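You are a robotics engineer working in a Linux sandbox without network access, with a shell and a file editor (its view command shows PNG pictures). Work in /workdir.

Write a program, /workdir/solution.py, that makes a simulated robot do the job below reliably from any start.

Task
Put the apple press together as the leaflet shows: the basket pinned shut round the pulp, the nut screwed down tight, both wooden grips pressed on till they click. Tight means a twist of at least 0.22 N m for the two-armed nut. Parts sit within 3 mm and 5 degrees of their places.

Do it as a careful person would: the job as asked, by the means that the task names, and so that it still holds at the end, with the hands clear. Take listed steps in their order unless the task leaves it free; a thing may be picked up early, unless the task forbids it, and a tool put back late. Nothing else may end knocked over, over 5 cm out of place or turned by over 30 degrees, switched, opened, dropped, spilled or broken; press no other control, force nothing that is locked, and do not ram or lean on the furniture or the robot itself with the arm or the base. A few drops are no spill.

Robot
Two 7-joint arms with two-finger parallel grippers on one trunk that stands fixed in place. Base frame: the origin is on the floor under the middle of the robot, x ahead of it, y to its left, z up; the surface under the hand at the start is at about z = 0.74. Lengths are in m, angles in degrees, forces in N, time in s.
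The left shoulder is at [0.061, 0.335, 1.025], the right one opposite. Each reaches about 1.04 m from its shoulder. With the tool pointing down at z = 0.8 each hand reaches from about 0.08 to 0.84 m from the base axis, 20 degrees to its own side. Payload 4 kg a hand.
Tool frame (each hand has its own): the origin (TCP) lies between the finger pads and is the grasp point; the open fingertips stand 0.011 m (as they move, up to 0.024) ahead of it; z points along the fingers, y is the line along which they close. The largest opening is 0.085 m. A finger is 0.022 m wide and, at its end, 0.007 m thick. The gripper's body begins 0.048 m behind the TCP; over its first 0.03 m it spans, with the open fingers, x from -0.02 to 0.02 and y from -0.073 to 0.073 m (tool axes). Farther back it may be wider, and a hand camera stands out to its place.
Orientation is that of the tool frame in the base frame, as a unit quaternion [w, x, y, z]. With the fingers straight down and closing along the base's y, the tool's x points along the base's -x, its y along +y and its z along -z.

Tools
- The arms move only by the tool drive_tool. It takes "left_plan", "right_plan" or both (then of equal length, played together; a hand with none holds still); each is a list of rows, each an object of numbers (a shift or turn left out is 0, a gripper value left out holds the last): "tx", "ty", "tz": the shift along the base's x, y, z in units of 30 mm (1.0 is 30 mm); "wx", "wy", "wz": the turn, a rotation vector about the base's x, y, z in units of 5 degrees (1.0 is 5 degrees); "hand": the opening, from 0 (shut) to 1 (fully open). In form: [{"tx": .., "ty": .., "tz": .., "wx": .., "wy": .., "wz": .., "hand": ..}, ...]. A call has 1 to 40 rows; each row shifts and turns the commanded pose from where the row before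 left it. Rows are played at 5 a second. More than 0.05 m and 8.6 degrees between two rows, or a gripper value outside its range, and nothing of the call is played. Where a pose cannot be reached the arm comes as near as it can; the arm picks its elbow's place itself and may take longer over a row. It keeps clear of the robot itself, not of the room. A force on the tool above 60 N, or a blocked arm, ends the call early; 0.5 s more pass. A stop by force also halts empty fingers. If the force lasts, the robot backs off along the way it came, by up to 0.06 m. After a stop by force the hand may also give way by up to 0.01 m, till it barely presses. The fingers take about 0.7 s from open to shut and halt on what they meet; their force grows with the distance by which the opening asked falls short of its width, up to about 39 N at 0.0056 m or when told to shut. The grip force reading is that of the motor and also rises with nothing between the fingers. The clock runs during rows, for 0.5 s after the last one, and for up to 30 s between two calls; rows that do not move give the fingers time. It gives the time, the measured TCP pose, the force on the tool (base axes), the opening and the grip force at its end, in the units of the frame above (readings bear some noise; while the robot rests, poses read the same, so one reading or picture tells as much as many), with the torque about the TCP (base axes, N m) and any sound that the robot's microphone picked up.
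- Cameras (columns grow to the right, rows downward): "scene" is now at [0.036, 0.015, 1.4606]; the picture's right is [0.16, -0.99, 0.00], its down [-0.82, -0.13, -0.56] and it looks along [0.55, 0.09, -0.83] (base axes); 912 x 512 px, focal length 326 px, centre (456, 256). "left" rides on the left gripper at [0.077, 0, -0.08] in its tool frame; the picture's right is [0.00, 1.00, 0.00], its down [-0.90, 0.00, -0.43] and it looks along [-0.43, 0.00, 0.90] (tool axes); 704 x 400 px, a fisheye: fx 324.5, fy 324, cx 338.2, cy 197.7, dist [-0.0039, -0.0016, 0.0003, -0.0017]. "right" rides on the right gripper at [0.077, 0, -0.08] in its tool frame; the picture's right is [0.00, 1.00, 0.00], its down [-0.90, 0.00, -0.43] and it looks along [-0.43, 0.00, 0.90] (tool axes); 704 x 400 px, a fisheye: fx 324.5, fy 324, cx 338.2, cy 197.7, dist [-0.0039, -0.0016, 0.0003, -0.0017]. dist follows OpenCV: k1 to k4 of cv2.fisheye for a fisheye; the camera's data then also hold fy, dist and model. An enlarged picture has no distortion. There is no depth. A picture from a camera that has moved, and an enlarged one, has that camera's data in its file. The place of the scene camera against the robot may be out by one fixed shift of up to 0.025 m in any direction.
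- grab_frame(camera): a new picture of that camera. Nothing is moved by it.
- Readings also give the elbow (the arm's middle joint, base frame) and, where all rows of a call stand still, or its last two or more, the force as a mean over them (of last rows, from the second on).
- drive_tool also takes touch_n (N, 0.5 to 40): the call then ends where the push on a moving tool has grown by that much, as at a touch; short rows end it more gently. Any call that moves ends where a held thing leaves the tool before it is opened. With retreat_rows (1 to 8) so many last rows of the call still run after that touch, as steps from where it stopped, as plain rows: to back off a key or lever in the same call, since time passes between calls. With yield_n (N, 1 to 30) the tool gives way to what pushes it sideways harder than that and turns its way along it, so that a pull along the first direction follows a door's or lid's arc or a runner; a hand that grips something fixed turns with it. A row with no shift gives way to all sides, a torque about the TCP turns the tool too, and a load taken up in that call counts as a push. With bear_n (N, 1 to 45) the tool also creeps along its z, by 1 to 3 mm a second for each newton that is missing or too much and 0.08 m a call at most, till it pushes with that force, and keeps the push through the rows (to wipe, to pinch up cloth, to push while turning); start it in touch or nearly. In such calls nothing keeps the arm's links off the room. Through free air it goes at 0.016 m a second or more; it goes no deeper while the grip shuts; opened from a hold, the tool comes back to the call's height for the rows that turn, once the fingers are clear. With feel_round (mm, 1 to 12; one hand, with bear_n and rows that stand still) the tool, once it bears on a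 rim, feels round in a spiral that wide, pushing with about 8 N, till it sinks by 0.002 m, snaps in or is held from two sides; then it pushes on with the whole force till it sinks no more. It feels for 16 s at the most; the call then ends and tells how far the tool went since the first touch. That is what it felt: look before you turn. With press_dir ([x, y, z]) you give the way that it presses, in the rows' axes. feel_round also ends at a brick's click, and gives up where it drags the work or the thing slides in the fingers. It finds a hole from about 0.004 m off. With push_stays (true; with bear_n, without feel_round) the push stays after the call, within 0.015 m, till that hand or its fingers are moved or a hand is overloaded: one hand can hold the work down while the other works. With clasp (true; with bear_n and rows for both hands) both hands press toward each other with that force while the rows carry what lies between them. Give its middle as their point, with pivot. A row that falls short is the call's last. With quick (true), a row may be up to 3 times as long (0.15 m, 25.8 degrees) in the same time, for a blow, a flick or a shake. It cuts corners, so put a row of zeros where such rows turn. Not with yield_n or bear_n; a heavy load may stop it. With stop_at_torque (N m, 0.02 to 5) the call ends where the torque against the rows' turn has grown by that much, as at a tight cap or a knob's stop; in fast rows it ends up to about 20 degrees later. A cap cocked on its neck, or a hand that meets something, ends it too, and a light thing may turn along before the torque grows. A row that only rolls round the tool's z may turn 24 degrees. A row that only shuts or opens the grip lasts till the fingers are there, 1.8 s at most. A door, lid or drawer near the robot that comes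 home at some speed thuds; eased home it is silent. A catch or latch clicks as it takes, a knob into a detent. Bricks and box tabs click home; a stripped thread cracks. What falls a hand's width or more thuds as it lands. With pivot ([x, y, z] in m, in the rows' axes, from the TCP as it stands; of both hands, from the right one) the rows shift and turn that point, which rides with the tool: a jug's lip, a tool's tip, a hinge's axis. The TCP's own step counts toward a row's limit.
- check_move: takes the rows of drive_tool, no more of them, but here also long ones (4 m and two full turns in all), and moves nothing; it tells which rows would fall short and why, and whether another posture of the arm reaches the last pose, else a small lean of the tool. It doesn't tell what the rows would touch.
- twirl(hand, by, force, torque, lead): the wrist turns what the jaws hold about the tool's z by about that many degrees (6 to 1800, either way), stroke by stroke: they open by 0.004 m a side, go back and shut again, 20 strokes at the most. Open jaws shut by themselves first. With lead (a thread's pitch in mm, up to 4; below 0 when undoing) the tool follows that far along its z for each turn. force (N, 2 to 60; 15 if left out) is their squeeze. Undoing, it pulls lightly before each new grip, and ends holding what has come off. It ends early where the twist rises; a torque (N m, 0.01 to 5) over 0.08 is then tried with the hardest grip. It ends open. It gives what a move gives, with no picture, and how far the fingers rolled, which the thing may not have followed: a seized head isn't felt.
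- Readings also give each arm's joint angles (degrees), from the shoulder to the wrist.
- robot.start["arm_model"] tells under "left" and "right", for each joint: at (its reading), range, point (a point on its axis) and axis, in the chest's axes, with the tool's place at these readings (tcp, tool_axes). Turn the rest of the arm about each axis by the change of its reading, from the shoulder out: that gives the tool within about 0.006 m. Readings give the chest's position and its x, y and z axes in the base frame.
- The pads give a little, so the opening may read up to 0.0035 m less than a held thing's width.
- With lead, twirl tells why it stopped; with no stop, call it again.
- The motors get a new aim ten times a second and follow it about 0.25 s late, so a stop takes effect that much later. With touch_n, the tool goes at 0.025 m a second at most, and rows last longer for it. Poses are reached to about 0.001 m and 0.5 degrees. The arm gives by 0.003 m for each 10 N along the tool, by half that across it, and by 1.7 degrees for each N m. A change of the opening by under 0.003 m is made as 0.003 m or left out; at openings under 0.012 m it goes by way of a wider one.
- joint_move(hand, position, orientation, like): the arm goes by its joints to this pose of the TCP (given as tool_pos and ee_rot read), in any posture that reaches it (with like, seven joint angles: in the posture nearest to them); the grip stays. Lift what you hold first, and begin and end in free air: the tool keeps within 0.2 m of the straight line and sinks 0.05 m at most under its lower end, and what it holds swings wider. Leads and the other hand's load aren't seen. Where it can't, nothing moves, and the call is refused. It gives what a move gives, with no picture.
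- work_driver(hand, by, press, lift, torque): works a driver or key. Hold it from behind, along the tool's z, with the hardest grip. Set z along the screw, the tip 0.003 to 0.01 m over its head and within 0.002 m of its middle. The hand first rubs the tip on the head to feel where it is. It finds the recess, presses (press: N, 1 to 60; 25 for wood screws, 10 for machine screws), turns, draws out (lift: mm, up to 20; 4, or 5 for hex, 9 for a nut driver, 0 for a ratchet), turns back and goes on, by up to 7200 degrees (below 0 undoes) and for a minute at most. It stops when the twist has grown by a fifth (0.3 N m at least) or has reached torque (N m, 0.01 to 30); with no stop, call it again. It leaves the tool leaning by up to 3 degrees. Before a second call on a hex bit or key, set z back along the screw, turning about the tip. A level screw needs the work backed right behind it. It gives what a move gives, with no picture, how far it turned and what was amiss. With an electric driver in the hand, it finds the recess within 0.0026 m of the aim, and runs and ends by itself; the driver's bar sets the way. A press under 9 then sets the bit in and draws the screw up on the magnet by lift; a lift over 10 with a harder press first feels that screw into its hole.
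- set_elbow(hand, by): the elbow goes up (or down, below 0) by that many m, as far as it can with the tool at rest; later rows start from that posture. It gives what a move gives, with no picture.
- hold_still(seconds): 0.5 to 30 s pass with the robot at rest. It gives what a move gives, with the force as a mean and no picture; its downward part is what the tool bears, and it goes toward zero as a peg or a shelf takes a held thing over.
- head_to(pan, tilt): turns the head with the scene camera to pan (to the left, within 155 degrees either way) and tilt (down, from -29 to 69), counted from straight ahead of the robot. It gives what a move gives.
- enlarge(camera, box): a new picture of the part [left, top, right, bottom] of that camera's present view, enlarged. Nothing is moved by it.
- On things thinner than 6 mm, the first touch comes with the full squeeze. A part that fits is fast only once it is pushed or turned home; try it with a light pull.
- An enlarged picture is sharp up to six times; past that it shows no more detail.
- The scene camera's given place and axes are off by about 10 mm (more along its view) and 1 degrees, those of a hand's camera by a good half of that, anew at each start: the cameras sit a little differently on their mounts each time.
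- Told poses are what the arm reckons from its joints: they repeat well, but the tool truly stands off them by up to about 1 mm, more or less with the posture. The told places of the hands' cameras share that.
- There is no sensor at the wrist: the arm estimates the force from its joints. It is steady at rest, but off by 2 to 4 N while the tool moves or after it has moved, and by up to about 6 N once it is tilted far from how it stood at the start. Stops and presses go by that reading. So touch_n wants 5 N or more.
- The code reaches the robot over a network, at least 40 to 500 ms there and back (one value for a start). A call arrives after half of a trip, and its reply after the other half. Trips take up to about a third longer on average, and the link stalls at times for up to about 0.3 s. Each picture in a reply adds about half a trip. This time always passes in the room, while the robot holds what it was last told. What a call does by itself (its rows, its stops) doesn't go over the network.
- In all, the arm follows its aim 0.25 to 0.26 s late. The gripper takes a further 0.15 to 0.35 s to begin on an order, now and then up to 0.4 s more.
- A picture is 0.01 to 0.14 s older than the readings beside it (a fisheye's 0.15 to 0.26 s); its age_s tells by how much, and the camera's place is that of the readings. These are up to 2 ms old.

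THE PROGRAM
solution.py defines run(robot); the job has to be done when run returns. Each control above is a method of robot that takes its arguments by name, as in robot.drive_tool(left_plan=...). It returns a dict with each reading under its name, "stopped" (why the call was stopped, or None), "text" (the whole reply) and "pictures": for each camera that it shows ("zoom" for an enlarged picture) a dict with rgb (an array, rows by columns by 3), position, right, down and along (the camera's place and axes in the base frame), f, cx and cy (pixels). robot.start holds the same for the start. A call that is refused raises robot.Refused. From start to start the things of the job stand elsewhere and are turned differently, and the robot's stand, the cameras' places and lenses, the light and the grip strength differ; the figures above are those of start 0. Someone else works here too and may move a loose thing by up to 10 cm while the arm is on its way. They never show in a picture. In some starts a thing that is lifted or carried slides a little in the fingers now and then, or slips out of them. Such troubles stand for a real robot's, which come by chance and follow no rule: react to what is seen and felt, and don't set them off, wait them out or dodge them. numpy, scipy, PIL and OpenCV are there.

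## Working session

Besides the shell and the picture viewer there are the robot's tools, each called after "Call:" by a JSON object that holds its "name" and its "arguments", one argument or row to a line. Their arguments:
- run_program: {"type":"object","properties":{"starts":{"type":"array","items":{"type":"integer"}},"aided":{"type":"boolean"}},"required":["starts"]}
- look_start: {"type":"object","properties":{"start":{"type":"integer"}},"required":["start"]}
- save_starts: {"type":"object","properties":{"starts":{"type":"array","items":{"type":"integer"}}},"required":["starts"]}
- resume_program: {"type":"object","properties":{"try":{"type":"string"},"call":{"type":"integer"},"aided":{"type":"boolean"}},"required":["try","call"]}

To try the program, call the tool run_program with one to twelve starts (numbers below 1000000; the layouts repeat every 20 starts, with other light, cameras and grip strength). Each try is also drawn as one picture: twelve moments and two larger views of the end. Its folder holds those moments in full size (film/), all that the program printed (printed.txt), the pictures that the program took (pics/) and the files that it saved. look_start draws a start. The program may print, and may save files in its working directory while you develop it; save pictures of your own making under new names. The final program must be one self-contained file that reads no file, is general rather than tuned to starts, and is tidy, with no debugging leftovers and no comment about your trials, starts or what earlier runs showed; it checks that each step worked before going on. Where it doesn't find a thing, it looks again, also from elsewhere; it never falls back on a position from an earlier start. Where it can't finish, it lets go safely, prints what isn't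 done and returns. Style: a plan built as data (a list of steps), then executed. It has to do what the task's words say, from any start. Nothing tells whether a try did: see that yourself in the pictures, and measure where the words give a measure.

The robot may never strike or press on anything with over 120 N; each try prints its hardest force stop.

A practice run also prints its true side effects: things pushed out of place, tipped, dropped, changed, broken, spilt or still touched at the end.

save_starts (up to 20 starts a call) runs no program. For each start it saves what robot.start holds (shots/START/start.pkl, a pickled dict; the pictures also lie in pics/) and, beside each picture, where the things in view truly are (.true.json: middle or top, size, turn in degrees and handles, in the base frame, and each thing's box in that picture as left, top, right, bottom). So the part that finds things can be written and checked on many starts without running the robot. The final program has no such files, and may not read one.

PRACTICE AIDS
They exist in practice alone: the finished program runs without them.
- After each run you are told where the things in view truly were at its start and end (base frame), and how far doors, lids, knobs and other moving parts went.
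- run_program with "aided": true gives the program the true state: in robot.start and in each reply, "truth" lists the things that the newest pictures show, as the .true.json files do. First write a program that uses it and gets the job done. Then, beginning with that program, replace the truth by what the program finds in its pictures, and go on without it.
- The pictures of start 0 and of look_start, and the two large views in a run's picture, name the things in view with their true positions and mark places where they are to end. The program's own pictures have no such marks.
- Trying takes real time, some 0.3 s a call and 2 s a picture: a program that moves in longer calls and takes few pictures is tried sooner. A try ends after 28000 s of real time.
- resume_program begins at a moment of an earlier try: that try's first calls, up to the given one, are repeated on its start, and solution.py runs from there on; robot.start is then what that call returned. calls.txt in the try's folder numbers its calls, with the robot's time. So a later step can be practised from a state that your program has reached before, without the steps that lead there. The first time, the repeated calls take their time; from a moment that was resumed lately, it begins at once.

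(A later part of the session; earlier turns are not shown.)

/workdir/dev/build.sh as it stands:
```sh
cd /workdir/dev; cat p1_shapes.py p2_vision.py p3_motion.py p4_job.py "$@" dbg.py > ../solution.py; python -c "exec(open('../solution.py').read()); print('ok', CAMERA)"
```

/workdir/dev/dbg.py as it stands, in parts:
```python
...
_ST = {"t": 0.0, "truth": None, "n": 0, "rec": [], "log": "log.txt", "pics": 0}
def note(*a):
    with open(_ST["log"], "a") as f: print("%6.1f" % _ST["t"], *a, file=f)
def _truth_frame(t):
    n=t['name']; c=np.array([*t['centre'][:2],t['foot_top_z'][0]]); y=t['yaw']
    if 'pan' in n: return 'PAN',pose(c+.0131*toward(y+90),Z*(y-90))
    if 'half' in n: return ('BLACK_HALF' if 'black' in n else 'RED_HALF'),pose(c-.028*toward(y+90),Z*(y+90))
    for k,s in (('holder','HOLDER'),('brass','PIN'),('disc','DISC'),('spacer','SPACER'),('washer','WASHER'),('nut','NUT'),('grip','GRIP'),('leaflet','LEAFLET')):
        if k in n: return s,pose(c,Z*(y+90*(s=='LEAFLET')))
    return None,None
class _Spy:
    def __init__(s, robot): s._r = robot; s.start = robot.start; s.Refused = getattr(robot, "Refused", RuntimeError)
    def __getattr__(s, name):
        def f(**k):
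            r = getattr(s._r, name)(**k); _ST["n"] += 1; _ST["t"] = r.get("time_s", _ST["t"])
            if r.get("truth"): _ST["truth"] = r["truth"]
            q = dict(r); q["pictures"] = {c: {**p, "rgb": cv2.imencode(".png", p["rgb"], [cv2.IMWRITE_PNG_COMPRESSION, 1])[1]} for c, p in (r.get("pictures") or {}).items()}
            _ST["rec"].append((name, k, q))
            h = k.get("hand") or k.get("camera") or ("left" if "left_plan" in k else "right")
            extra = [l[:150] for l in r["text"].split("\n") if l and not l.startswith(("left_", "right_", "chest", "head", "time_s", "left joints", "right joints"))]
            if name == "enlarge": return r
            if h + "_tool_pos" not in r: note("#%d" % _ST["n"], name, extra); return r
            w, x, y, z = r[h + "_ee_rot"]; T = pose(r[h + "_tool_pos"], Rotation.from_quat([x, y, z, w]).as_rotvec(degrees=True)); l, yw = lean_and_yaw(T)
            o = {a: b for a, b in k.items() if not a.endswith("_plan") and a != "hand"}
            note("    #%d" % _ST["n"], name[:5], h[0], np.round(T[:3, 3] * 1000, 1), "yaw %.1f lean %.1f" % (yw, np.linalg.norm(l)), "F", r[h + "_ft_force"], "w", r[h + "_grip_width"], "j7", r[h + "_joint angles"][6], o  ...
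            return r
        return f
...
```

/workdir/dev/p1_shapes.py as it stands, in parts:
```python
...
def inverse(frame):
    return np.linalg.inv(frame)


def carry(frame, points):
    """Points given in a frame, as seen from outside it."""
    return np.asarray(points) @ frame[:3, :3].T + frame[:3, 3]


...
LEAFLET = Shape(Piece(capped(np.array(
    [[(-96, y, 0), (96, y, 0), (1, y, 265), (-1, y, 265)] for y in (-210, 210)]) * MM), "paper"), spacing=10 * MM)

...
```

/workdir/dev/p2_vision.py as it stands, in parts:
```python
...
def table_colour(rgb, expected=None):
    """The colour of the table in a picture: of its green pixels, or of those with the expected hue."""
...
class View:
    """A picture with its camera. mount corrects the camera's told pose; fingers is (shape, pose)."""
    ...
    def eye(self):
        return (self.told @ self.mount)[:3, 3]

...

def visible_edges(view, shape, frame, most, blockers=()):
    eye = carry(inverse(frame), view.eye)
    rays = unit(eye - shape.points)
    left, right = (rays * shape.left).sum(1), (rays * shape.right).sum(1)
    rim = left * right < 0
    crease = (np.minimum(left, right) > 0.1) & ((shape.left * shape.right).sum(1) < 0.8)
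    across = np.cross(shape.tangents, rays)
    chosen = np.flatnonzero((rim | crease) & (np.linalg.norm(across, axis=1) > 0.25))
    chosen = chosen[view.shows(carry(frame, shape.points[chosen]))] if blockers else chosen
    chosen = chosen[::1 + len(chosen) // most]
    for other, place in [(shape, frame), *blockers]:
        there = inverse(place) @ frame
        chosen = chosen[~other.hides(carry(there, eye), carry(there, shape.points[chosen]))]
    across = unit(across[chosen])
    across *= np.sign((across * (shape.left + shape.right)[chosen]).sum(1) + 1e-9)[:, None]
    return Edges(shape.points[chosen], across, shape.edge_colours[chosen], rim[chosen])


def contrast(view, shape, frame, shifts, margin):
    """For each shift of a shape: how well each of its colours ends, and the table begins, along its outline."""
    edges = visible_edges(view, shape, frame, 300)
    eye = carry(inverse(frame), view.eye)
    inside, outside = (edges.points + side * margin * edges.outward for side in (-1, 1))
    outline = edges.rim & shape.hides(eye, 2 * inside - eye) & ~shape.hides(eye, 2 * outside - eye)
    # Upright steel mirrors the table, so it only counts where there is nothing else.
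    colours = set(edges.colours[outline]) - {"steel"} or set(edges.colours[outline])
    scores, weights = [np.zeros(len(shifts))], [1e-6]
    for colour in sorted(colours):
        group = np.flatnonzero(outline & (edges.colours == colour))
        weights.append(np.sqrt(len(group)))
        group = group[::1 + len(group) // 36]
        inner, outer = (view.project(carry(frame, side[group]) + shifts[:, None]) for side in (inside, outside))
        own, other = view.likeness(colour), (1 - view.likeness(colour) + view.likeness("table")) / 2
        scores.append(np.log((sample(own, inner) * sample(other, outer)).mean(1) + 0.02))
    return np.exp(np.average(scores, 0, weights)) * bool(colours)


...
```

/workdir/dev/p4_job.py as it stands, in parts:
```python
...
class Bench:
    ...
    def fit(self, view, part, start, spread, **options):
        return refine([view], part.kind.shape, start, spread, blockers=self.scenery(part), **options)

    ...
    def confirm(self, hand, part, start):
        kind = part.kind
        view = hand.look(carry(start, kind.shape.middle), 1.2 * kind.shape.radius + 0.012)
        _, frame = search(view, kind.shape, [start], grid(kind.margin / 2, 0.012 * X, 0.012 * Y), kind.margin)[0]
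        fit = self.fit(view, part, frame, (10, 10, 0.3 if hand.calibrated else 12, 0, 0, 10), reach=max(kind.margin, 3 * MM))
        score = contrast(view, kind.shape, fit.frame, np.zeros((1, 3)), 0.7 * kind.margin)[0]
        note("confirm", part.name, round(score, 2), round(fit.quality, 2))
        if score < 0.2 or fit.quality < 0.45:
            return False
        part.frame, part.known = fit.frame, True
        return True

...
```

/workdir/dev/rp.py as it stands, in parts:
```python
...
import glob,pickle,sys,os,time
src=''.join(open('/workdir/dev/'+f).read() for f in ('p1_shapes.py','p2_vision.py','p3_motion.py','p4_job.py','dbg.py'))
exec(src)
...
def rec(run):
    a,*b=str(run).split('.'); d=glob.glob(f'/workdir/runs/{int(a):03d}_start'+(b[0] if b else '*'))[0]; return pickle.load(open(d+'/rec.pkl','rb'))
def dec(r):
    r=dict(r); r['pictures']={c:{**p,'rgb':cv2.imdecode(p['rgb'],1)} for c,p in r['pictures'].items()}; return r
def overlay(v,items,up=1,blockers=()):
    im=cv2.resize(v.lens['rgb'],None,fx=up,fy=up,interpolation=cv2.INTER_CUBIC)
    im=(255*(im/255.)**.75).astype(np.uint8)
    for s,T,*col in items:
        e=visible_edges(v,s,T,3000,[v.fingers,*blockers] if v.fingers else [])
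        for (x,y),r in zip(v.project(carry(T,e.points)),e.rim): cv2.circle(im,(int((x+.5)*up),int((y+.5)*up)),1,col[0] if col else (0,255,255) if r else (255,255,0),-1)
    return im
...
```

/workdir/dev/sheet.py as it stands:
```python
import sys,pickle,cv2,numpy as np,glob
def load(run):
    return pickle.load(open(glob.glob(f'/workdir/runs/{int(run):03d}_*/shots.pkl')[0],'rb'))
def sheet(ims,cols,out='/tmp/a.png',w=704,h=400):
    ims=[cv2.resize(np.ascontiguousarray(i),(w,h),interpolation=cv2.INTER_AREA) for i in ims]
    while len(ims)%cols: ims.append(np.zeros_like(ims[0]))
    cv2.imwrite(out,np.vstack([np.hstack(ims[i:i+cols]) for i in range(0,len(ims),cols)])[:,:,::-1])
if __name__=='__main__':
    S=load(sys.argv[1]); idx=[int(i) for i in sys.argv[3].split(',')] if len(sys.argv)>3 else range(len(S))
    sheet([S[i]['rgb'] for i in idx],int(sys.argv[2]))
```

```bash
cd /workdir/dev; python - <<'EOF'
s=open('p2_vision.py').read()
s=s.replace('''def visible_edges(view''','''def some(items, most):
    """About so many of the items, spread evenly but in step with no pattern among them."""
    return items[np.arange(len(items)) * 0.618034 % 1 * len(items) < most]


def visible_edges(view''')
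s=s.replace("    chosen = chosen[::1 + len(chosen) // most]\n","    chosen = some(chosen, most)\n")
s=s.replace("group = group[::1 + len(group) // 36]","group = some(group, 32)")
open('p2_vision.py','w').write(s)
EOF
cat > t6.py <<'EOF'
from rp import *
ims=[]
for s in (2,3,4,5):
    st,R=rec(f'12.{s}')
    n=[i for i,(name,k,r) in enumerate(R) if name=='enlarge'][11]
    name,k,r=R[n]; r=dec(r); p=r['pictures']['zoom']; print(k,p['f'],p['rgb'].shape)
    T=[_truth_frame(t)[1] for t in R[n-2][2]['truth'] if 'leaflet' in t['name']][0]
    t0=table_colour(st['pictures'][k['camera']]['rgb']); t=table_colour(p['rgb'],t0)
    v=View(p,np.eye(4),t)
    ims.append(overlay(v,[(LEAFLET,T)]))
    p=dec(R[n-2][2])['pictures']['left']; v=View(p,np.eye(4),t); ims.append(overlay(v,[(LEAFLET,T)]))
sheet(ims,4,w=480,h=480)
EOF
sed -i 's/^from rp import \*/from rp import *\nfrom rp import _truth_frame,_ST/' t6.py; rm -f /tmp/a.png; python t6.py
```

```text
{'camera': 'left', 'box': [95, 0, 495, 400]} 373.6 (704, 704, 3)Traceback (most recent call last):
  File "/workdir/dev/t6.py", line 12, in <module>
    p=dec(R[n-2][2])['pictures']['left']; v=View(p,np.eye(4),t); ims.append(overlay(v,[(LEAFLET,T)]))
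      ~~~~~~~~~~~~~~~~~~~~~~~~~~^^^^^^^^
KeyError: 'left'
```

View /tmp/a.png

```text
The path /tmp/a.png does not exist. Please provide a valid path.
```

```bash
cd /workdir/dev; sed -i "s/^    p=dec(R\[n-2\].*$/    p=st['pictures']['scene']; v=View(p,np.eye(4),table_colour(p['rgb'])); ims.append(overlay(v,[(LEAFLET,T)])[:512,200:712])/" t6.py; python t6.py; python - <<'EOF'
import pickle
st,R=pickle.load(open('/workdir/runs/012_start2/rec.pkl','rb'))
print(R[1][2]['text']); print(R[1][2].keys()); print(R[1][2]['truth'][:2])
EOF
```

```text
{'camera': 'left', 'box': [95, 0, 495, 400]} 373.6 (704, 704, 3)
{'camera': 'left', 'box': [114, 0, 514, 400]} 392.8 (704, 704, 3)
{'camera': 'left', 'box': [0, 0, 400, 400]} 164.1 (704, 704, 3)
{'camera': 'left', 'box': [0, 0, 400, 400]} 164.1 (704, 704, 3)
time_s: 11.9
left_tool_pos: [0.4511, 0.1267, 1.0835]
left_ee_rot: [0.031, 0.962, -0.242, 0.119]
left_ft_force: [-0.1, 0.2, 3.1]
left_mean force: [-0.02, 0.41, 2.7]
left_moment: [0.1, 0.06, 0.15]
left_grip_width: 0.0851
left_grasp_force: 0.2
left_joint angles: [15.8, 8.3, -13.1, 92.5, 2.0, 65.3, -1.0]
left_elbow: [0.119, 0.3191, 1.4411]
right_tool_pos: [0.3593, -0.4188, 1.1011]
right_ee_rot: [0.001, 0.991, -0.132, -0.002]
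right_ft_force: [-1.0, 0.3, -0.7]
right_mean force: [-0.96, 0.41, -0.71]
right_moment: [-0.01, -0.09, 0.1]
right_grip_width: 0.0851
right_grasp_force: 0.0
right_joint angles: [-34.5, 0.6, -17.9, 95.8, 0.3, 83.8, 1.4]
right_elbow: [0.059, -0.336, 1.446]
left joints allow a turn about the tool's z of: [180.0, -180.0]
chest position: [-0.0002, -0.0002, 1.0247]
chest axes: [[1.0, 0.0, 0.0], [0.0, 1.0, 0.0], [0.0, 0.0, 1.0]]
head pan, tilt: [13.7, 57.4]
dict_keys(['stopped', 'text', 'time_s', 'left_tool_pos', 'left_ee_rot', 'left_ft_force', 'left_mean force', 'left_moment', 'left_grip_width', 'left_grasp_force', 'left_joint angles', 'left_elbow', 'right_tool_pos', 'right_ee_rot', 'right_ft_force', 'right_mean force', 'right_moment', 'right_grip_width', 'right_grasp_force', 'right_joint angles', 'right_elbow', "left joints allow a turn about the tool's z of", 'chest position', 'chest axes', 'head pan, tilt', 'truth', 'pictures'])
[{'name': 'iron press pan', 'centre': [0.419, 0.096, 0.83], 'size': [0.18, 0.209, 0.181], 'yaw': -65.0, 'tilt': 0, 'foot_top_z': [0.74, 0.921]}, {'name': 'basket half with black eyes', 'centre': [0.553, 0.342, 0.783], 'size': [0.176, 0.072, 0.085], 'yaw': -84.0, 'tilt': 0, 'foot_top_z': [0.74, 0.825]}]
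```

View /tmp/a.png

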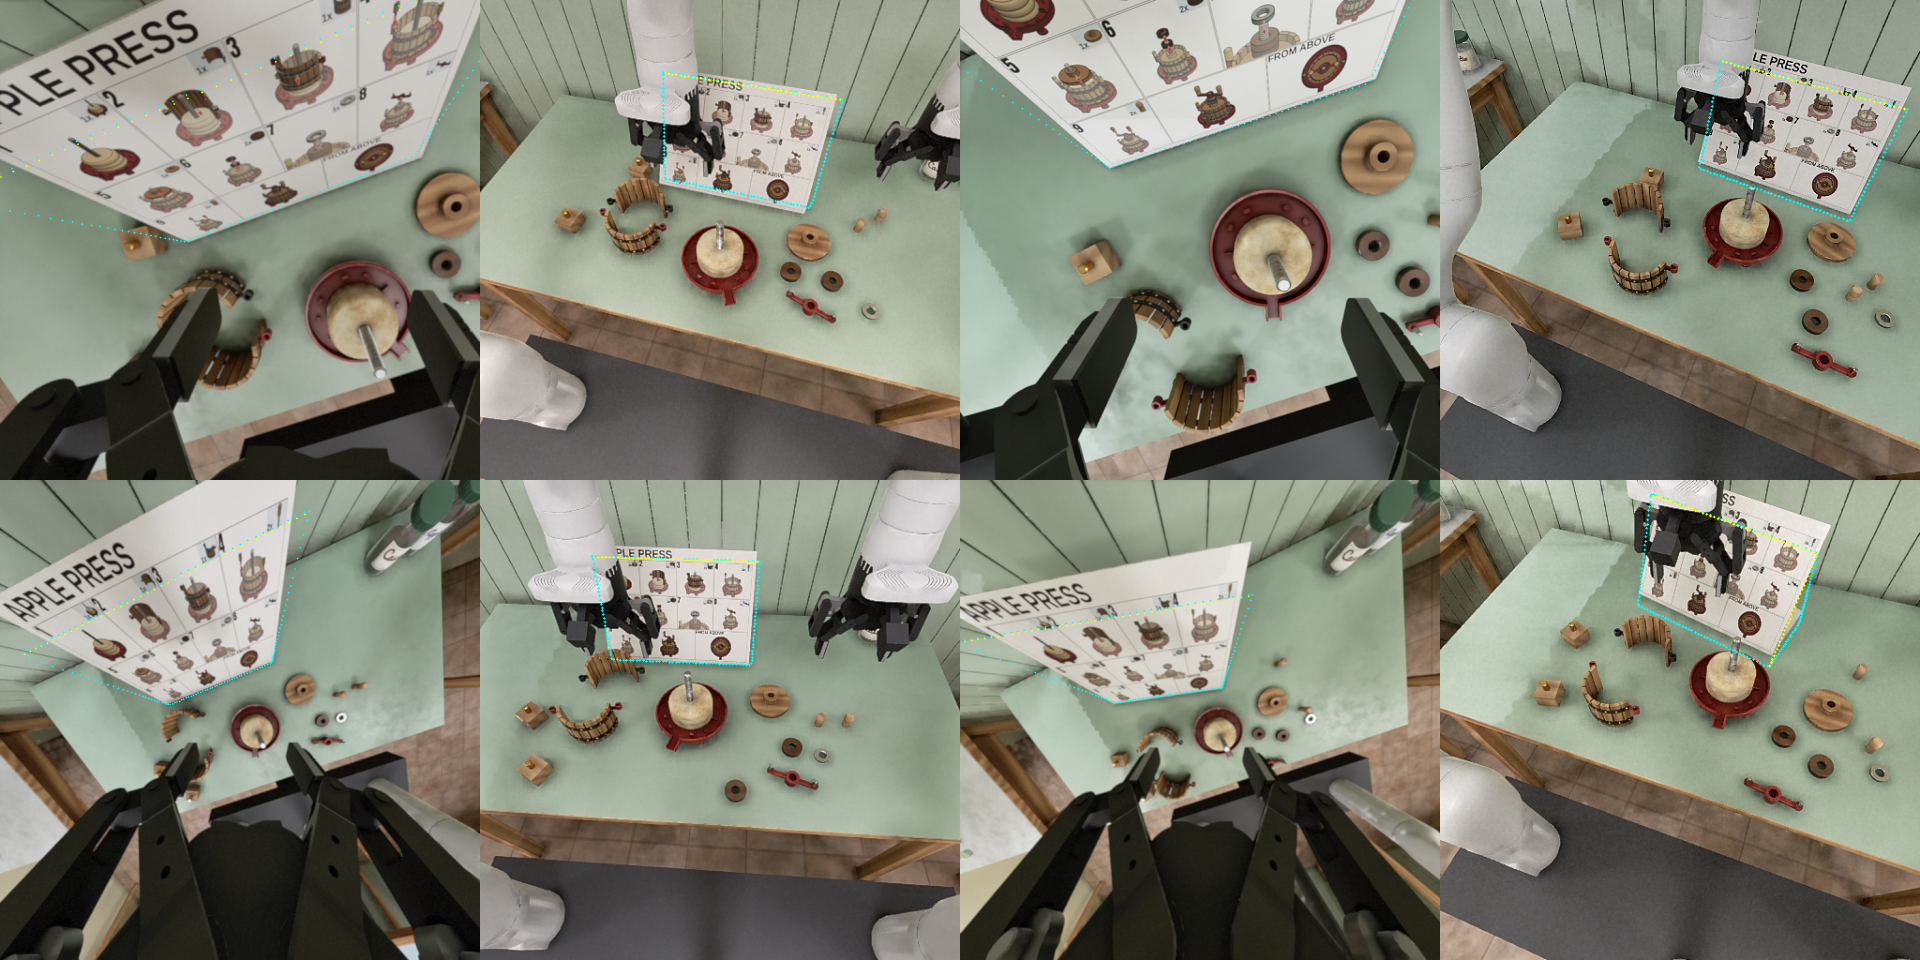

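```bash
cd /workdir/dev; cat > t6.py <<'EOF'
from rp import *
from rp import _truth_frame,_ST
ims=[]
for s,top,bot in ((4,[(295,10)],0),(5,[(291,63)],0)):
    st,R=rec(f'12.{s}')
    n=[i for i,(name,k,r) in enumerate(R) if name=='enlarge'][11]
    name,k,r=R[n]; r=dec(r); p=r['pictures']['zoom']; print(k,p['f'],p['rgb'].shape,p['cx'],p['cy'])
    t=[t for t in R[n-2][2]['truth'] if 'leaflet' in t['name']][0]; print(t)
    T=_truth_frame(t)[1]
    v=View(p,np.eye(4),np.array([120,150,120.]))
    for u in top:
        u=np.array(u)*704/480; d=(v.told[:3,:3]@[(u[0]-p['cx'])/p['f'],(u[1]-p['cy'])/p['f'],1]); e=carry(inverse(T),v.eye); d=T[:3,:3].T@d
        print((e+d*(-.21-e[1])/d[1])*1000)
EOF
python t6.py
```

```text
{'camera': 'left', 'box': [0, 0, 400, 400]} 164.1 (704, 704, 3) 351.9 351.9
{'name': 'leaflet', 'centre': [0.828, 0.158, 0.873], 'size': [0.42, 0.193, 0.265], 'yaw': -90.0, 'tilt': 0, 'foot_top_z': [0.74, 1.005]}
[  36.23 -210.    252.3 ]
{'camera': 'left', 'box': [0, 0, 400, 400]} 164.1 (704, 704, 3) 351.9 351.9
{'name': 'leaflet', 'centre': [0.807, 0.191, 0.873], 'size': [0.42, 0.193, 0.265], 'yaw': -104.0, 'tilt': 0, 'foot_top_z': [0.74, 1.005]}
[  51.19 -210.    266.64]
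```

```bash
cd /workdir/dev; python - <<'EOF'
s=open('p1_shapes.py').read()
s=s.replace("[[(-96, y, 0), (96, y, 0), (1, y, 265), (-1, y, 265)] for y in (-210, 210)]","[[(-96, y, 0), (-94, y, 0), (40, y, 265), (38, y, 265)] for y in (-210, 210)]")
open('p1_shapes.py','w').write(s)
s=open('p4_job.py').read()
s=s.replace("if score < 0.2 or fit.quality < 0.45:","if score < 0.2 or fit.quality < 0.35 or score * fit.quality < 0.13:")
open('p4_job.py','w').write(s)
s=open('dbg.py').read()
s=s.replace('''            if r.get("truth"): _ST["truth"] = r["truth"]
''','''            if r.get("truth"): _ST["truth"] = r["truth"]; _watch(r)
''')
s=s.replace('''class _Spy:''','''def _watch(r):
    seen = _ST.setdefault("seen", [])
    for t in r["truth"]:
        c = np.array(t["centre"]); same = [u for u in seen if u["name"] == t["name"]]
        near = min(same, key=lambda u: np.linalg.norm(c - u["centre"]), default=None)
        if near and np.linalg.norm(c - near["centre"]) < .004 and abs(near["tilt"] - t["tilt"]) < 4: continue
        held = any(h + "_tool_pos" in r and r[h + "_grasp_force"] > 8 and np.linalg.norm(c - r[h + "_tool_pos"]) < .075 for h in ("left", "right"))
        if held or "left_tool_pos" not in r: continue
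        if _ST["n"] > 40: note("      TRUTH", t["name"], np.round(c * 1000), "tilt", t["tilt"], "yaw", t["yaw"], "foot", t["foot_top_z"][0])
        seen.append(t)
class _Spy:''')
open('dbg.py','w').write(s)
EOF
sh build.sh
```

```text
ok [[ 0.   -0.9  -0.43  0.08]
 [ 1.    0.    0.    0.  ]
 [ 0.   -0.43  0.9  -0.08]
 [ 0.    0.    0.    1.  ]]
```

Call:
{"name": "run_program", "arguments": {
  "starts": [2,3,4,5,6,7,8,9,10,11,12,13],
  "aided": true
}}

```text
start 2: the program ran to its end; ended at 846 s after 308 calls; force stops 0; side effects: none; picture: runs/013_start2/film.png
truly, at the start (base frame, m): iron press pan middle [0.419, 0.096, 0.83], turned -65.0 degrees; basket half with black eyes middle [0.553, 0.342, 0.783], turned -84.0 degrees; basket half with red eyes middle [0.44, 0.334, 0.783], turned 87.0 degrees; pressing disc middle [0.547, -0.102, 0.756], turned -87.0 degrees; thick steel washer middle [0.396, -0.259, 0.744], turned -102.0 degrees; brass-headed pin middle [0.455, 0.513, 0.771], turned -96.0 degrees; dark spacer block middle [0.45, -0.07, 0.747], turned -90.0 degrees; brass-headed pin middle [0.676, 0.402, 0.771], turned -99.0 degrees; dark spacer block middle [0.449, -0.168, 0.747], turned -97.0 degrees; two-armed nut middle [0.369, -0.123, 0.76], turned -110.0 degrees; wooden grip middle [0.622, -0.225, 0.761], turned -78.0 degrees; wooden grip middle [0.667, -0.278, 0.761], turned -53.0 degrees; leaflet middle [0.739, 0.125, 0.873], turned -91.0 degrees
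truly, at the end (base frame, m): iron press pan middle [0.419, 0.096, 0.83], turned -65.0 degrees; basket half with black eyes middle [0.457, 0.114, 0.813], turned -65.0 degrees; basket half with red eyes middle [0.406, 0.09, 0.813], turned 115.0 degrees; pressing disc middle [0.432, 0.103, 0.846], turned -83.0 degrees; thick steel washer middle [0.432, 0.102, 0.896], turned -106.0 degrees; brass-headed pin middle [0.466, 0.029, 0.838], turned 165.0 degrees; dark spacer block middle [0.432, 0.102, 0.884], turned -122.0 degrees; brass-headed pin middle [0.397, 0.174, 0.838], turned -172.0 degrees; dark spacer block middle [0.432, 0.103, 0.869], turned -116.0 degrees; two-armed nut middle [0.432, 0.102, 0.92], turned 163.0 degrees; wooden grip middle [0.481, 0.087, 0.941], turned -46.0 degrees; wooden grip middle [0.382, 0.117, 0.941], turned -52.0 degrees; pin holder middle [0.455, 0.513, 0.758], turned -96.0 degrees

start 3: the program ran to its end; ended at 798 s after 302 calls; force stops 0; side effects: none; picture: runs/013_start3/film.png
truly, at the start (base frame, m): iron press pan middle [0.537, 0.101, 0.83], turned -106.0 degrees; basket half with black eyes middle [0.517, 0.34, 0.783], turned -91.0 degrees; basket half with red eyes middle [0.352, 0.274, 0.783], turned 87.0 degrees; pressing disc middle [0.62, -0.103, 0.756], turned -109.0 degrees; thick steel washer middle [0.47, -0.239, 0.744], turned -57.0 degrees; brass-headed pin middle [0.412, 0.478, 0.771], turned -53.0 degrees; dark spacer block middle [0.489, -0.062, 0.747], turned -72.0 degrees; brass-headed pin middle [0.627, 0.366, 0.771], turned -85.0 degrees; dark spacer block middle [0.405, -0.107, 0.747], turned -68.0 degrees; two-armed nut middle [0.329, -0.134, 0.76], turned -93.0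 degrees; wooden grip middle [0.54, -0.207, 0.761], turned -107.0 degrees; wooden grip middle [0.492, -0.167, 0.761], turned -54.0 degrees; pin holder middle [0.627, 0.366, 0.758], turned -85.0 degrees; leaflet middle [0.837, 0.069, 0.873], turned -94.0 degrees; pin holder middle [0.412, 0.478, 0.758], turned -53.0 degrees
truly, at the end (base frame, m): iron press pan middle [0.537, 0.101, 0.83], turned -106.0 degrees; basket half with black eyes middle [0.577, 0.089, 0.813], turned -106.0 degrees; basket half with red eyes middle [0.523, 0.106, 0.813], turned 74.0 degrees; pressing disc middle [0.55, 0.096, 0.846], turned -166.0 degrees; thick steel washer middle [0.551, 0.098, 0.896], turned -36.0 degrees; brass-headed pin middle [0.527, 0.021, 0.838], turned 175.0 degrees; dark spacer block middle [0.55, 0.098, 0.87], turned -52.0 degrees; brass-headed pin middle [0.572, 0.174, 0.838], turned -172.0 degrees; dark spacer block middle [0.551, 0.097, 0.884], turned 10.0 degrees; two-armed nut middle [0.55, 0.097, 0.92], turned -112.0 degrees; wooden grip middle [0.593, 0.091, 0.86], turned -90.0 degrees; wooden grip middle [0.531, 0.049, 0.942], turned -29.0 degrees; pin holder middle [0.412, 0.479, 0.758], turned -53.0 degrees

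start 4: the program ran to its end; ended at 730 s after 312 calls; force stops 0; side effects: none; picture: runs/013_start4/film.png
truly, at the start (base frame, m): iron press pan middle [0.517, 0.098, 0.83], turned -109.0 degrees; basket half with black eyes middle [0.656, 0.327, 0.783], turned -76.0 degrees; basket half with red eyes middle [0.475, 0.347, 0.783], turned 98.0 degrees; pressing disc middle [0.599, -0.111, 0.756], turned -85.0 degrees; thick steel washer middle [0.44, -0.236, 0.744], turned -82.0 degrees; brass-headed pin middle [0.351, 0.441, 0.771], turned -117.0 degrees; dark spacer block middle [0.334, -0.027, 0.747], turned -86.0 degrees; brass-headed pin middle [0.502, 0.508, 0.771], turned -120.0 degrees; dark spacer block middle [0.456, -0.163, 0.747], turned -67.0 degrees; two-armed nut middle [0.369, -0.157, 0.76], turned -109.0 degrees; wooden grip middle [0.533, -0.237, 0.761], turned -101.0 degrees; wooden grip middle [0.537, -0.308, 0.761], turned -97.0 degrees; pin holder middle [0.351, 0.441, 0.758], turned -117.0 degrees
truly, at the end (base frame, m): iron press pan middle [0.517, 0.097, 0.83], turned -109.0 degrees; basket half with black eyes middle [0.557, 0.083, 0.813], turned -109.0 degrees; basket half with red eyes middle [0.504, 0.102, 0.813], turned 71.0 degrees; pressing disc middle [0.53, 0.093, 0.846], turned -7.0 degrees; thick steel washer middle [0.531, 0.093, 0.881], turned -29.0 degrees; brass-headed pin middle [0.545, 0.223, 0.747], turned 71.0 degrees; dark spacer block middle [0.334, -0.027, 0.747], turned -86.0 degrees; brass-headed pin middle [0.504, 0.016, 0.838], turned 76.0 degrees; dark spacer block middle [0.53, 0.093, 0.87], turned -80.0 degrees; two-armed nut middle [0.53, 0.093, 0.92], turned 146.0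 degrees; wooden grip middle [0.573, 0.064, 0.941], turned -139.0 degrees; wooden grip middle [0.487, 0.122, 0.941], turned -57.0 degrees; pin holder middle [0.351, 0.441, 0.758], turned -117.0 degrees; pin holder middle [0.502, 0.508, 0.758], turned -120.0 degrees

start 5: the program ran to its end; ended at 747 s after 282 calls; force stops 0; side effects: none; picture: runs/013_start5/film.png
truly, at the start (base frame, m): iron press pan middle [0.508, 0.085, 0.83], turned -86.0 degrees; basket half with black eyes middle [0.58, 0.302, 0.783], turned -101.0 degrees; basket half with red eyes middle [0.381, 0.332, 0.783], turned 61.0 degrees; pressing disc middle [0.543, -0.143, 0.756], turned -90.0 degrees; thick steel washer middle [0.425, -0.266, 0.744], turned -86.0 degrees; brass-headed pin middle [0.369, 0.473, 0.771], turned -77.0 degrees; dark spacer block middle [0.442, -0.062, 0.747], turned -101.0 degrees; brass-headed pin middle [0.553, 0.504, 0.771], turned -109.0 degrees; dark spacer block middle [0.398, -0.149, 0.747], turned -76.0 degrees; two-armed nut middle [0.302, -0.066, 0.76], turned -99.0 degrees; wooden grip middle [0.667, -0.198, 0.761], turned -85.0 degrees; wooden grip middle [0.476, -0.243, 0.761], turned -122.0 degrees
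truly, at the end (base frame, m): iron press pan middle [0.508, 0.085, 0.83], turned -86.0 degrees; basket half with black eyes middle [0.549, 0.087, 0.813], turned -86.0 degrees; basket half with red eyes middle [0.493, 0.084, 0.813], turned 94.0 degrees; pressing disc middle [0.521, 0.086, 0.846], turned -127.0 degrees; thick steel washer middle [0.522, 0.086, 0.896], turned -84.0 degrees; brass-headed pin middle [0.526, 0.005, 0.838], turned 179.0 degrees; dark spacer block middle [0.522, 0.086, 0.869], turned -118.0 degrees; brass-headed pin middle [0.516, 0.166, 0.838], turned 173.0 degrees; dark spacer block middle [0.522, 0.086, 0.884], turned -73.0 degrees; two-armed nut middle [0.521, 0.086, 0.92], turned 145.0 degrees; wooden grip middle [0.479, 0.116, 0.941], turned 8.0 degrees; wooden grip middle [0.564, 0.056, 0.941], turned -124.0 degrees; pin holder middle [0.369, 0.473, 0.758], turned -77.0 degrees; pin holder middle [0.553, 0.504, 0.758], turned -109.0 degrees

start 6: the program ran to its end; ended at 166 s after 85 calls; force stops 0; side effects: press front on the floor; picture: runs/013_start6/film.png
truly, at the start (base frame, m): iron press pan middle [0.444, 0.064, 0.83], turned -88.0 degrees; basket half with black eyes middle [0.567, 0.305, 0.783], turned -93.0 degrees; basket half with red eyes middle [0.34, 0.278, 0.783], turned 85.0 degrees; pressing disc middle [0.569, -0.127, 0.756], turned -109.0 degrees; thick steel washer middle [0.436, -0.218, 0.744], turned -108.0 degrees; brass-headed pin middle [0.484, 0.428, 0.771], turned -89.0 degrees; dark spacer block middle [0.441, -0.073, 0.747], turned -97.0 degrees; brass-headed pin middle [0.417, 0.501, 0.771], turned -104.0 degrees; dark spacer block middle [0.433, -0.149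, 0.747], turned -101.0 degrees; two-armed nut middle [0.359, -0.168, 0.76], turned -85.0 degrees; wooden grip middle [0.589, -0.259, 0.761], turned -118.0 degrees; wooden grip middle [0.497, -0.302, 0.761], turned -111.0 degrees; pin holder middle [0.484, 0.428, 0.758], turned -89.0 degrees; leaflet middle [0.798, 0.163, 0.873], turned -92.0 degrees; pin holder middle [0.417, 0.501, 0.758], turned -104.0 degrees
truly, at the end (base frame, m): iron press pan middle [0.444, 0.064, 0.83], turned -88.0 degrees; basket half with black eyes middle [0.486, 0.065, 0.813], turned -89.0 degrees; basket half with red eyes middle [-0.076, 0.819, 0.035], turned 149.0 degrees; pressing disc middle [0.569, -0.127, 0.756], turned -109.0 degrees; thick steel washer middle [0.436, -0.218, 0.744], turned -108.0 degrees; brass-headed pin middle [0.484, 0.428, 0.771], turned -89.0 degrees; dark spacer block middle [0.441, -0.073, 0.747], turned -97.0 degrees; brass-headed pin middle [0.417, 0.501, 0.771], turned -104.0 degrees; dark spacer block middle [0.433, -0.149, 0.747], turned -101.0 degrees; two-armed nut middle [0.359, -0.168, 0.76], turned -85.0 degrees; wooden grip middle [0.589, -0.259, 0.761], turned -118.0 degrees; wooden grip middle [0.497, -0.302, 0.761], turned -111.0 degrees; pin holder middle [0.484, 0.428, 0.758], turned -89.0 degrees; pin holder middle [0.417, 0.501, 0.758], turned -104.0 degrees

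start 7: the program ran to its end; ended at 715 s after 467 calls; force stops 0; side effects: none; picture: runs/013_start7/film.png
truly, at the start (base frame, m): iron press pan middle [0.505, 0.102, 0.83], turned -98.0 degrees; basket half with black eyes middle [0.589, 0.314, 0.783], turned -96.0 degrees; basket half with red eyes middle [0.377, 0.33, 0.783], turned 108.0 degrees; pressing disc middle [0.608, -0.125, 0.756], turned -102.0 degrees; thick steel washer middle [0.408, -0.234, 0.744], turned -82.0 degrees; brass-headed pin middle [0.398, 0.482, 0.771], turned -104.0 degrees; dark spacer block middle [0.474, -0.043, 0.747], turned -91.0 degrees; brass-headed pin middle [0.568, 0.529, 0.771], turned -74.0 degrees; dark spacer block middle [0.459, -0.152, 0.747], turned -86.0 degrees; two-armed nut middle [0.341, -0.096, 0.76], turned -87.0 degrees; wooden grip middle [0.485, -0.283, 0.761], turned -79.0 degrees; wooden grip middle [0.627, -0.272, 0.761], turned -128.0 degrees; leaflet middle [0.773, 0.173, 0.873], turned -84.0 degrees
truly, at the end (base frame, m): iron press pan middle [0.505, 0.102, 0.83], turned -98.0 degrees; basket half with black eyes middle [0.547, 0.098, 0.813], turned -97.0 degrees; basket half with red eyes middle [0.491, 0.105, 0.813], turned 83.0 degrees; pressing disc middle [0.52, 0.1, 0.846], turned -1.0 degrees; thick steel washer middle [0.504, 0.139, 0.859], turned 101.0 degrees; brass-headed pin middle [0.509, 0.023, 0.838], turned 159.0 degrees; dark spacer block middle [0.408, 0.209, 0.747], turned -179.0 degrees; brass-headed pin middle [0.529, 0.182, 0.838], turned 9.0 degrees; dark spacer block middle [0.519, 0.099, 0.87], turned 2.0 degrees; two-armed nut middle [0.535, 0.162, 0.859], turned 163.0 degrees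; wooden grip middle [0.487, 0.073, 0.871], turned -7.0 degrees; wooden grip middle [0.555, 0.115, 0.855], turned -148.0 degrees; pin holder middle [0.398, 0.482, 0.758], turned -104.0 degrees; pin holder middle [0.568, 0.529, 0.758], turned -74.0 degrees

start 8: the program ran to its end; ended at 597 s after 317 calls; force stops 0; side effects: none; picture: runs/013_start8/film.png
truly, at the start (base frame, m): iron press pan middle [0.47, 0.122, 0.83], turned -91.0 degrees; basket half with black eyes middle [0.591, 0.351, 0.783], turned -86.0 degrees; basket half with red eyes middle [0.372, 0.319, 0.783], turned 95.0 degrees; pressing disc middle [0.545, -0.09, 0.756], turned -88.0 degrees; thick steel washer middle [0.419, -0.211, 0.744], turned -90.0 degrees; brass-headed pin middle [0.465, 0.526, 0.771], turned -121.0 degrees; dark spacer block middle [0.415, -0.062, 0.747], turned -74.0 degrees; brass-headed pin middle [0.553, 0.511, 0.771], turned -111.0 degrees; dark spacer block middle [0.435, -0.149, 0.747], turned -92.0 degrees; two-armed nut middle [0.293, -0.126, 0.76], turned -88.0 degrees; wooden grip middle [0.485, -0.275, 0.761], turned -105.0 degrees; wooden grip middle [0.548, -0.21, 0.761], turned -72.0 degrees; leaflet middle [0.772, -0.008, 0.873], turned -106.0 degrees
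truly, at the end (base frame, m): iron press pan middle [0.47, 0.122, 0.83], turned -91.0 degrees; basket half with black eyes middle [0.512, 0.121, 0.813], turned -91.0 degrees; basket half with red eyes middle [0.455, 0.122, 0.813], turned 89.0 degrees; pressing disc middle [0.484, 0.122, 0.846], turned -5.0 degrees; thick steel washer middle [0.483, 0.122, 0.896], turned -19.0 degrees; brass-headed pin middle [0.482, 0.042, 0.838], turned 89.0 degrees; dark spacer block middle [0.483, 0.122, 0.885], turned -76.0 degrees; brass-headed pin middle [0.485, 0.202, 0.838], turned 179.0 degrees; dark spacer block middle [0.484, 0.122, 0.87], turned -93.0 degrees; two-armed nut middle [0.452, -0.11, 0.755], turned 142.0 degrees; wooden grip middle [0.496, 0.164, 0.871], turned -40.0 degrees; wooden grip middle [0.473, 0.081, 0.871], turned -22.0 degrees; pin holder middle [0.465, 0.526, 0.758], turned -121.0 degrees; pin holder middle [0.553, 0.511, 0.758], turned -111.0 degrees

start 9: the program ran to its end; ended at 697 s after 289 calls; force stops 0; side effects: none; picture: runs/013_start9/film.png
truly, at the start (base frame, m): iron press pan middle [0.479, 0.092, 0.83], turned -83.0 degrees; basket half with black eyes middle [0.602, 0.351, 0.783], turned -79.0 degrees; basket half with red eyes middle [0.4, 0.339, 0.783], turned 51.0 degrees; pressing disc middle [0.582, -0.123, 0.756], turned -91.0 degrees; thick steel washer middle [0.343, -0.214, 0.744], turned -110.0 degrees; brass-headed pin middle [0.373, 0.516, 0.771], turned -103.0 degrees; dark spacer block middle [0.389, -0.068, 0.747], turned -85.0 degrees; brass-headed pin middle [0.645, 0.508, 0.771], turned -74.0 degrees; dark spacer block middle [0.462, -0.16, 0.747], turned -106.0 degrees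; two-armed nut middle [0.3, -0.022, 0.76], turned -97.0 degrees; wooden grip middle [0.551, -0.229, 0.761], turned -122.0 degrees; wooden grip middle [0.548, -0.288, 0.761], turned -88.0 degrees; leaflet middle [0.771, 0.091, 0.873], turned -91.0 degrees
truly, at the end (base frame, m): iron press pan middle [0.48, 0.092, 0.83], turned -83.0 degrees; basket half with black eyes middle [0.521, 0.097, 0.813], turned -83.0 degrees; basket half with red eyes middle [0.466, 0.09, 0.813], turned 98.0 degrees; pressing disc middle [0.493, 0.094, 0.846], turned -123.0 degrees; thick steel washer middle [0.494, 0.094, 0.896], turned -115.0 degrees; brass-headed pin middle [0.483, 0.172, 0.838], turned -176.0 degrees; dark spacer block middle [0.494, 0.094, 0.884], turned -32.0 degrees; brass-headed pin middle [0.503, 0.013, 0.838], turned -164.0 degrees; dark spacer block middle [0.494, 0.094, 0.869], turned -67.0 degrees; two-armed nut middle [0.493, 0.094, 0.92], turned 146.0 degrees; wooden grip middle [0.537, 0.065, 0.943], turned -147.0 degrees; wooden grip middle [0.45, 0.123, 0.943], turned -52.0 degrees; pin holder middle [0.373, 0.516, 0.758], turned -103.0 degrees; pin holder middle [0.645, 0.508, 0.758], turned -74.0 degrees

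start 10: the program ran to its end; ended at 745 s after 342 calls; force stops 0; side effects: none; picture: runs/013_start10/film.png
truly, at the start (base frame, m): iron press pan middle [0.419, 0.083, 0.83], turned -79.0 degrees; basket half with black eyes middle [0.524, 0.339, 0.783], turned -76.0 degrees; basket half with red eyes middle [0.349, 0.343, 0.783], turned 104.0 degrees; pressing disc middle [0.567, -0.133, 0.756], turned -85.0 degrees; thick steel washer middle [0.442, -0.257, 0.744], turned -96.0 degrees; brass-headed pin middle [0.412, 0.515, 0.771], turned -100.0 degrees; dark spacer block middle [0.449, -0.075, 0.747], turned -87.0 degrees; brass-headed pin middle [0.585, 0.509, 0.771], turned -78.0 degrees; dark spacer block middle [0.455, -0.158, 0.747], turned -96.0 degrees; two-armed nut middle [0.357, -0.145, 0.76], turned -127.0 degrees; wooden grip middle [0.588, -0.238, 0.761], turned -65.0 degrees; wooden grip middle [0.555, -0.332, 0.761], turned -118.0 degrees
truly, at the end (base frame, m): iron press pan middle [0.42, 0.083, 0.83], turned -79.0 degrees; basket half with black eyes middle [0.461, 0.091, 0.813], turned -79.0 degrees; basket half with red eyes middle [0.405, 0.08, 0.813], turned 101.0 degrees; pressing disc middle [0.433, 0.086, 0.846], turned 23.0 degrees; thick steel washer middle [0.434, 0.086, 0.896], turned -35.0 degrees; brass-headed pin middle [0.417, 0.164, 0.838], turned 178.0 degrees; dark spacer block middle [0.434, 0.086, 0.884], turned -118.0 degrees; brass-headed pin middle [0.447, 0.007, 0.838], turned -179.0 degrees; dark spacer block middle [0.434, 0.085, 0.869], turned -81.0 degrees; two-armed nut middle [0.433, 0.085, 0.92], turned 152.0 degrees; wooden grip middle [0.475, 0.054, 0.953], turned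 -53.0 degrees; wooden grip middle [0.418, 0.124, 0.859], turned -110.0 degrees; pin holder middle [0.412, 0.515, 0.758], turned -100.0 degrees; pin holder middle [0.585, 0.509, 0.758], turned -78.0 degrees

start 11: the program ran to its end; ended at 732 s after 323 calls; force stops 0; side effects: none; picture: runs/013_start11/film.png
truly, at the start (base frame, m): iron press pan middle [0.436, 0.118, 0.83], turned -79.0 degrees; basket half with black eyes middle [0.582, 0.336, 0.783], turned -103.0 degrees; basket half with red eyes middle [0.458, 0.346, 0.783], turned 85.0 degrees; pressing disc middle [0.569, -0.135, 0.756], turned -99.0 degrees; thick steel washer middle [0.445, -0.23, 0.744], turned -90.0 degrees; brass-headed pin middle [0.355, 0.468, 0.771], turned -115.0 degrees; dark spacer block middle [0.459, -0.049, 0.747], turned -88.0 degrees; brass-headed pin middle [0.638, 0.489, 0.771], turned -88.0 degrees; dark spacer block middle [0.459, -0.123, 0.747], turned -84.0 degrees; two-armed nut middle [0.36, -0.114, 0.76], turned -90.0 degrees; wooden grip middle [0.676, -0.177, 0.761], turned -129.0 degrees; wooden grip middle [0.59, -0.247, 0.761], turned -94.0 degrees
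truly, at the end (base frame, m): iron press pan middle [0.436, 0.118, 0.83], turned -79.0 degrees; basket half with black eyes middle [0.476, 0.126, 0.813], turned -79.0 degrees; basket half with red eyes middle [0.422, 0.114, 0.813], turned 101.0 degrees; pressing disc middle [0.45, 0.12, 0.846], turned 8.0 degrees; thick steel washer middle [0.449, 0.12, 0.896], turned -126.0 degrees; brass-headed pin middle [0.464, 0.041, 0.838], turned 112.0 degrees; dark spacer block middle [0.451, 0.12, 0.884], turned -116.0 degrees; brass-headed pin middle [0.434, 0.199, 0.838], turned 177.0 degrees; dark spacer block middle [0.45, 0.12, 0.87], turned -44.0 degrees; two-armed nut middle [0.449, 0.12, 0.925], turned 27.0 degrees; wooden grip middle [0.443, 0.165, 0.86], turned 159.0 degrees; wooden grip middle [0.496, 0.143, 0.948], turned -51.0 degrees; pin holder middle [0.355, 0.468, 0.758], turned -115.0 degrees; pin holder middle [0.638, 0.488, 0.758], turned -88.0 degrees

start 12: the program ran to its end; ended at 919 s after 512 calls; force stops 0; side effects: none; picture: runs/013_start12/film.png
truly, at the start (base frame, m): iron press pan middle [0.45, 0.098, 0.83], turned -91.0 degrees; basket half with black eyes middle [0.65, 0.337, 0.783], turned -64.0 degrees; basket half with red eyes middle [0.338, 0.332, 0.783], turned 88.0 degrees; pressing disc middle [0.552, -0.118, 0.756], turned -98.0 degrees; thick steel washer middle [0.383, -0.207, 0.744], turned -56.0 degrees; brass-headed pin middle [0.532, 0.386, 0.771], turned -84.0 degrees; dark spacer block middle [0.381, -0.04, 0.747], turned -86.0 degrees; brass-headed pin middle [0.669, 0.489, 0.771], turned -83.0 degrees; dark spacer block middle [0.444, -0.127, 0.747], turned -85.0 degrees;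 two-armed nut middle [0.305, -0.1, 0.76], turned -76.0 degrees; wooden grip middle [0.531, -0.237, 0.761], turned -86.0 degrees; wooden grip middle [0.554, -0.33, 0.761], turned -53.0 degrees; pin holder middle [0.532, 0.386, 0.758], turned -84.0 degrees; leaflet middle [0.742, -0.013, 0.873], turned -86.0 degrees; pin holder middle [0.669, 0.489, 0.758], turned -83.0 degrees
truly, at the end (base frame, m): iron press pan middle [0.45, 0.098, 0.83], turned -91.0 degrees; basket half with black eyes middle [0.459, 0.063, 0.82], turned 173.0 degrees; basket half with red eyes middle [0.466, 0.125, 0.82], turned -9.0 degrees; pressing disc middle [0.427, 0.068, 0.877], turned -47.0 degrees; thick steel washer middle [0.464, 0.098, 0.886], turned 10.0 degrees; brass-headed pin middle [0.46, 0.204, 0.747], turned 66.0 degrees; dark spacer block middle [0.381, -0.04, 0.747], turned -86.0 degrees; brass-headed pin middle [0.539, 0.083, 0.847], turned -85.0 degrees; dark spacer block middle [0.463, 0.098, 0.875], turned -80.0 degrees; two-armed nut middle [0.463, 0.098, 0.932], turned -102.0 degrees; wooden grip middle [0.423, -0.038, 0.751], turned 134.0 degrees; wooden grip middle [0.474, 0.149, 0.953], turned 19.0 degrees; pin holder middle [0.532, 0.386, 0.758], turned -84.0 degrees

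start 13: the program ran to its end; ended at 762 s after 328 calls; force stops 1, the hardest at 60 N; side effects: none; picture: runs/013_start13/film.png
truly, at the start (base frame, m): iron press pan middle [0.53, 0.089, 0.83], turned -93.0 degrees; basket half with black eyes middle [0.538, 0.343, 0.783], turned -113.0 degrees; basket half with red eyes middle [0.379, 0.351, 0.783], turned 86.0 degrees; pressing disc middle [0.562, -0.104, 0.756], turned -84.0 degrees; thick steel washer middle [0.4, -0.211, 0.744], turned -88.0 degrees; brass-headed pin middle [0.469, 0.515, 0.771], turned -118.0 degrees; dark spacer block middle [0.362, -0.021, 0.747], turned -100.0 degrees; brass-headed pin middle [0.656, 0.501, 0.771], turned -84.0 degrees; dark spacer block middle [0.399, -0.124, 0.747], turned -95.0 degrees; two-armed nut middle [0.325, -0.137, 0.76], turned -92.0 degrees; wooden grip middle [0.606, -0.235, 0.761], turned -76.0 degrees; wooden grip middle [0.654, -0.237, 0.761], turned -101.0 degrees
truly, at the end (base frame, m): iron press pan middle [0.546, -0.018, 0.83], turned -93.0 degrees; basket half with black eyes middle [0.589, -0.019, 0.813], turned -92.0 degrees; basket half with red eyes middle [0.532, -0.017, 0.813], turned 88.0 degrees; pressing disc middle [0.561, -0.019, 0.846], turned -126.0 degrees; thick steel washer middle [0.56, -0.018, 0.896], turned -29.0 degrees; brass-headed pin middle [0.557, -0.098, 0.838], turned 55.0 degrees; dark spacer block middle [0.559, -0.018, 0.884], turned -125.0 degrees; brass-headed pin middle [0.563, 0.062, 0.838], turned 161.0 degrees; dark spacer block middle [0.56, -0.018, 0.87], turned -79.0 degrees; two-armed nut middle [0.56, -0.018, 0.922], turned -17.0 degrees; wooden grip middle [0.61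, -0.033, 0.944], turned -6.0 degrees; wooden grip middle [0.571, -0.119, 0.761], turned -52.0 degrees; pin holder middle [0.469, 0.515, 0.758], turned -118.0 degrees
```

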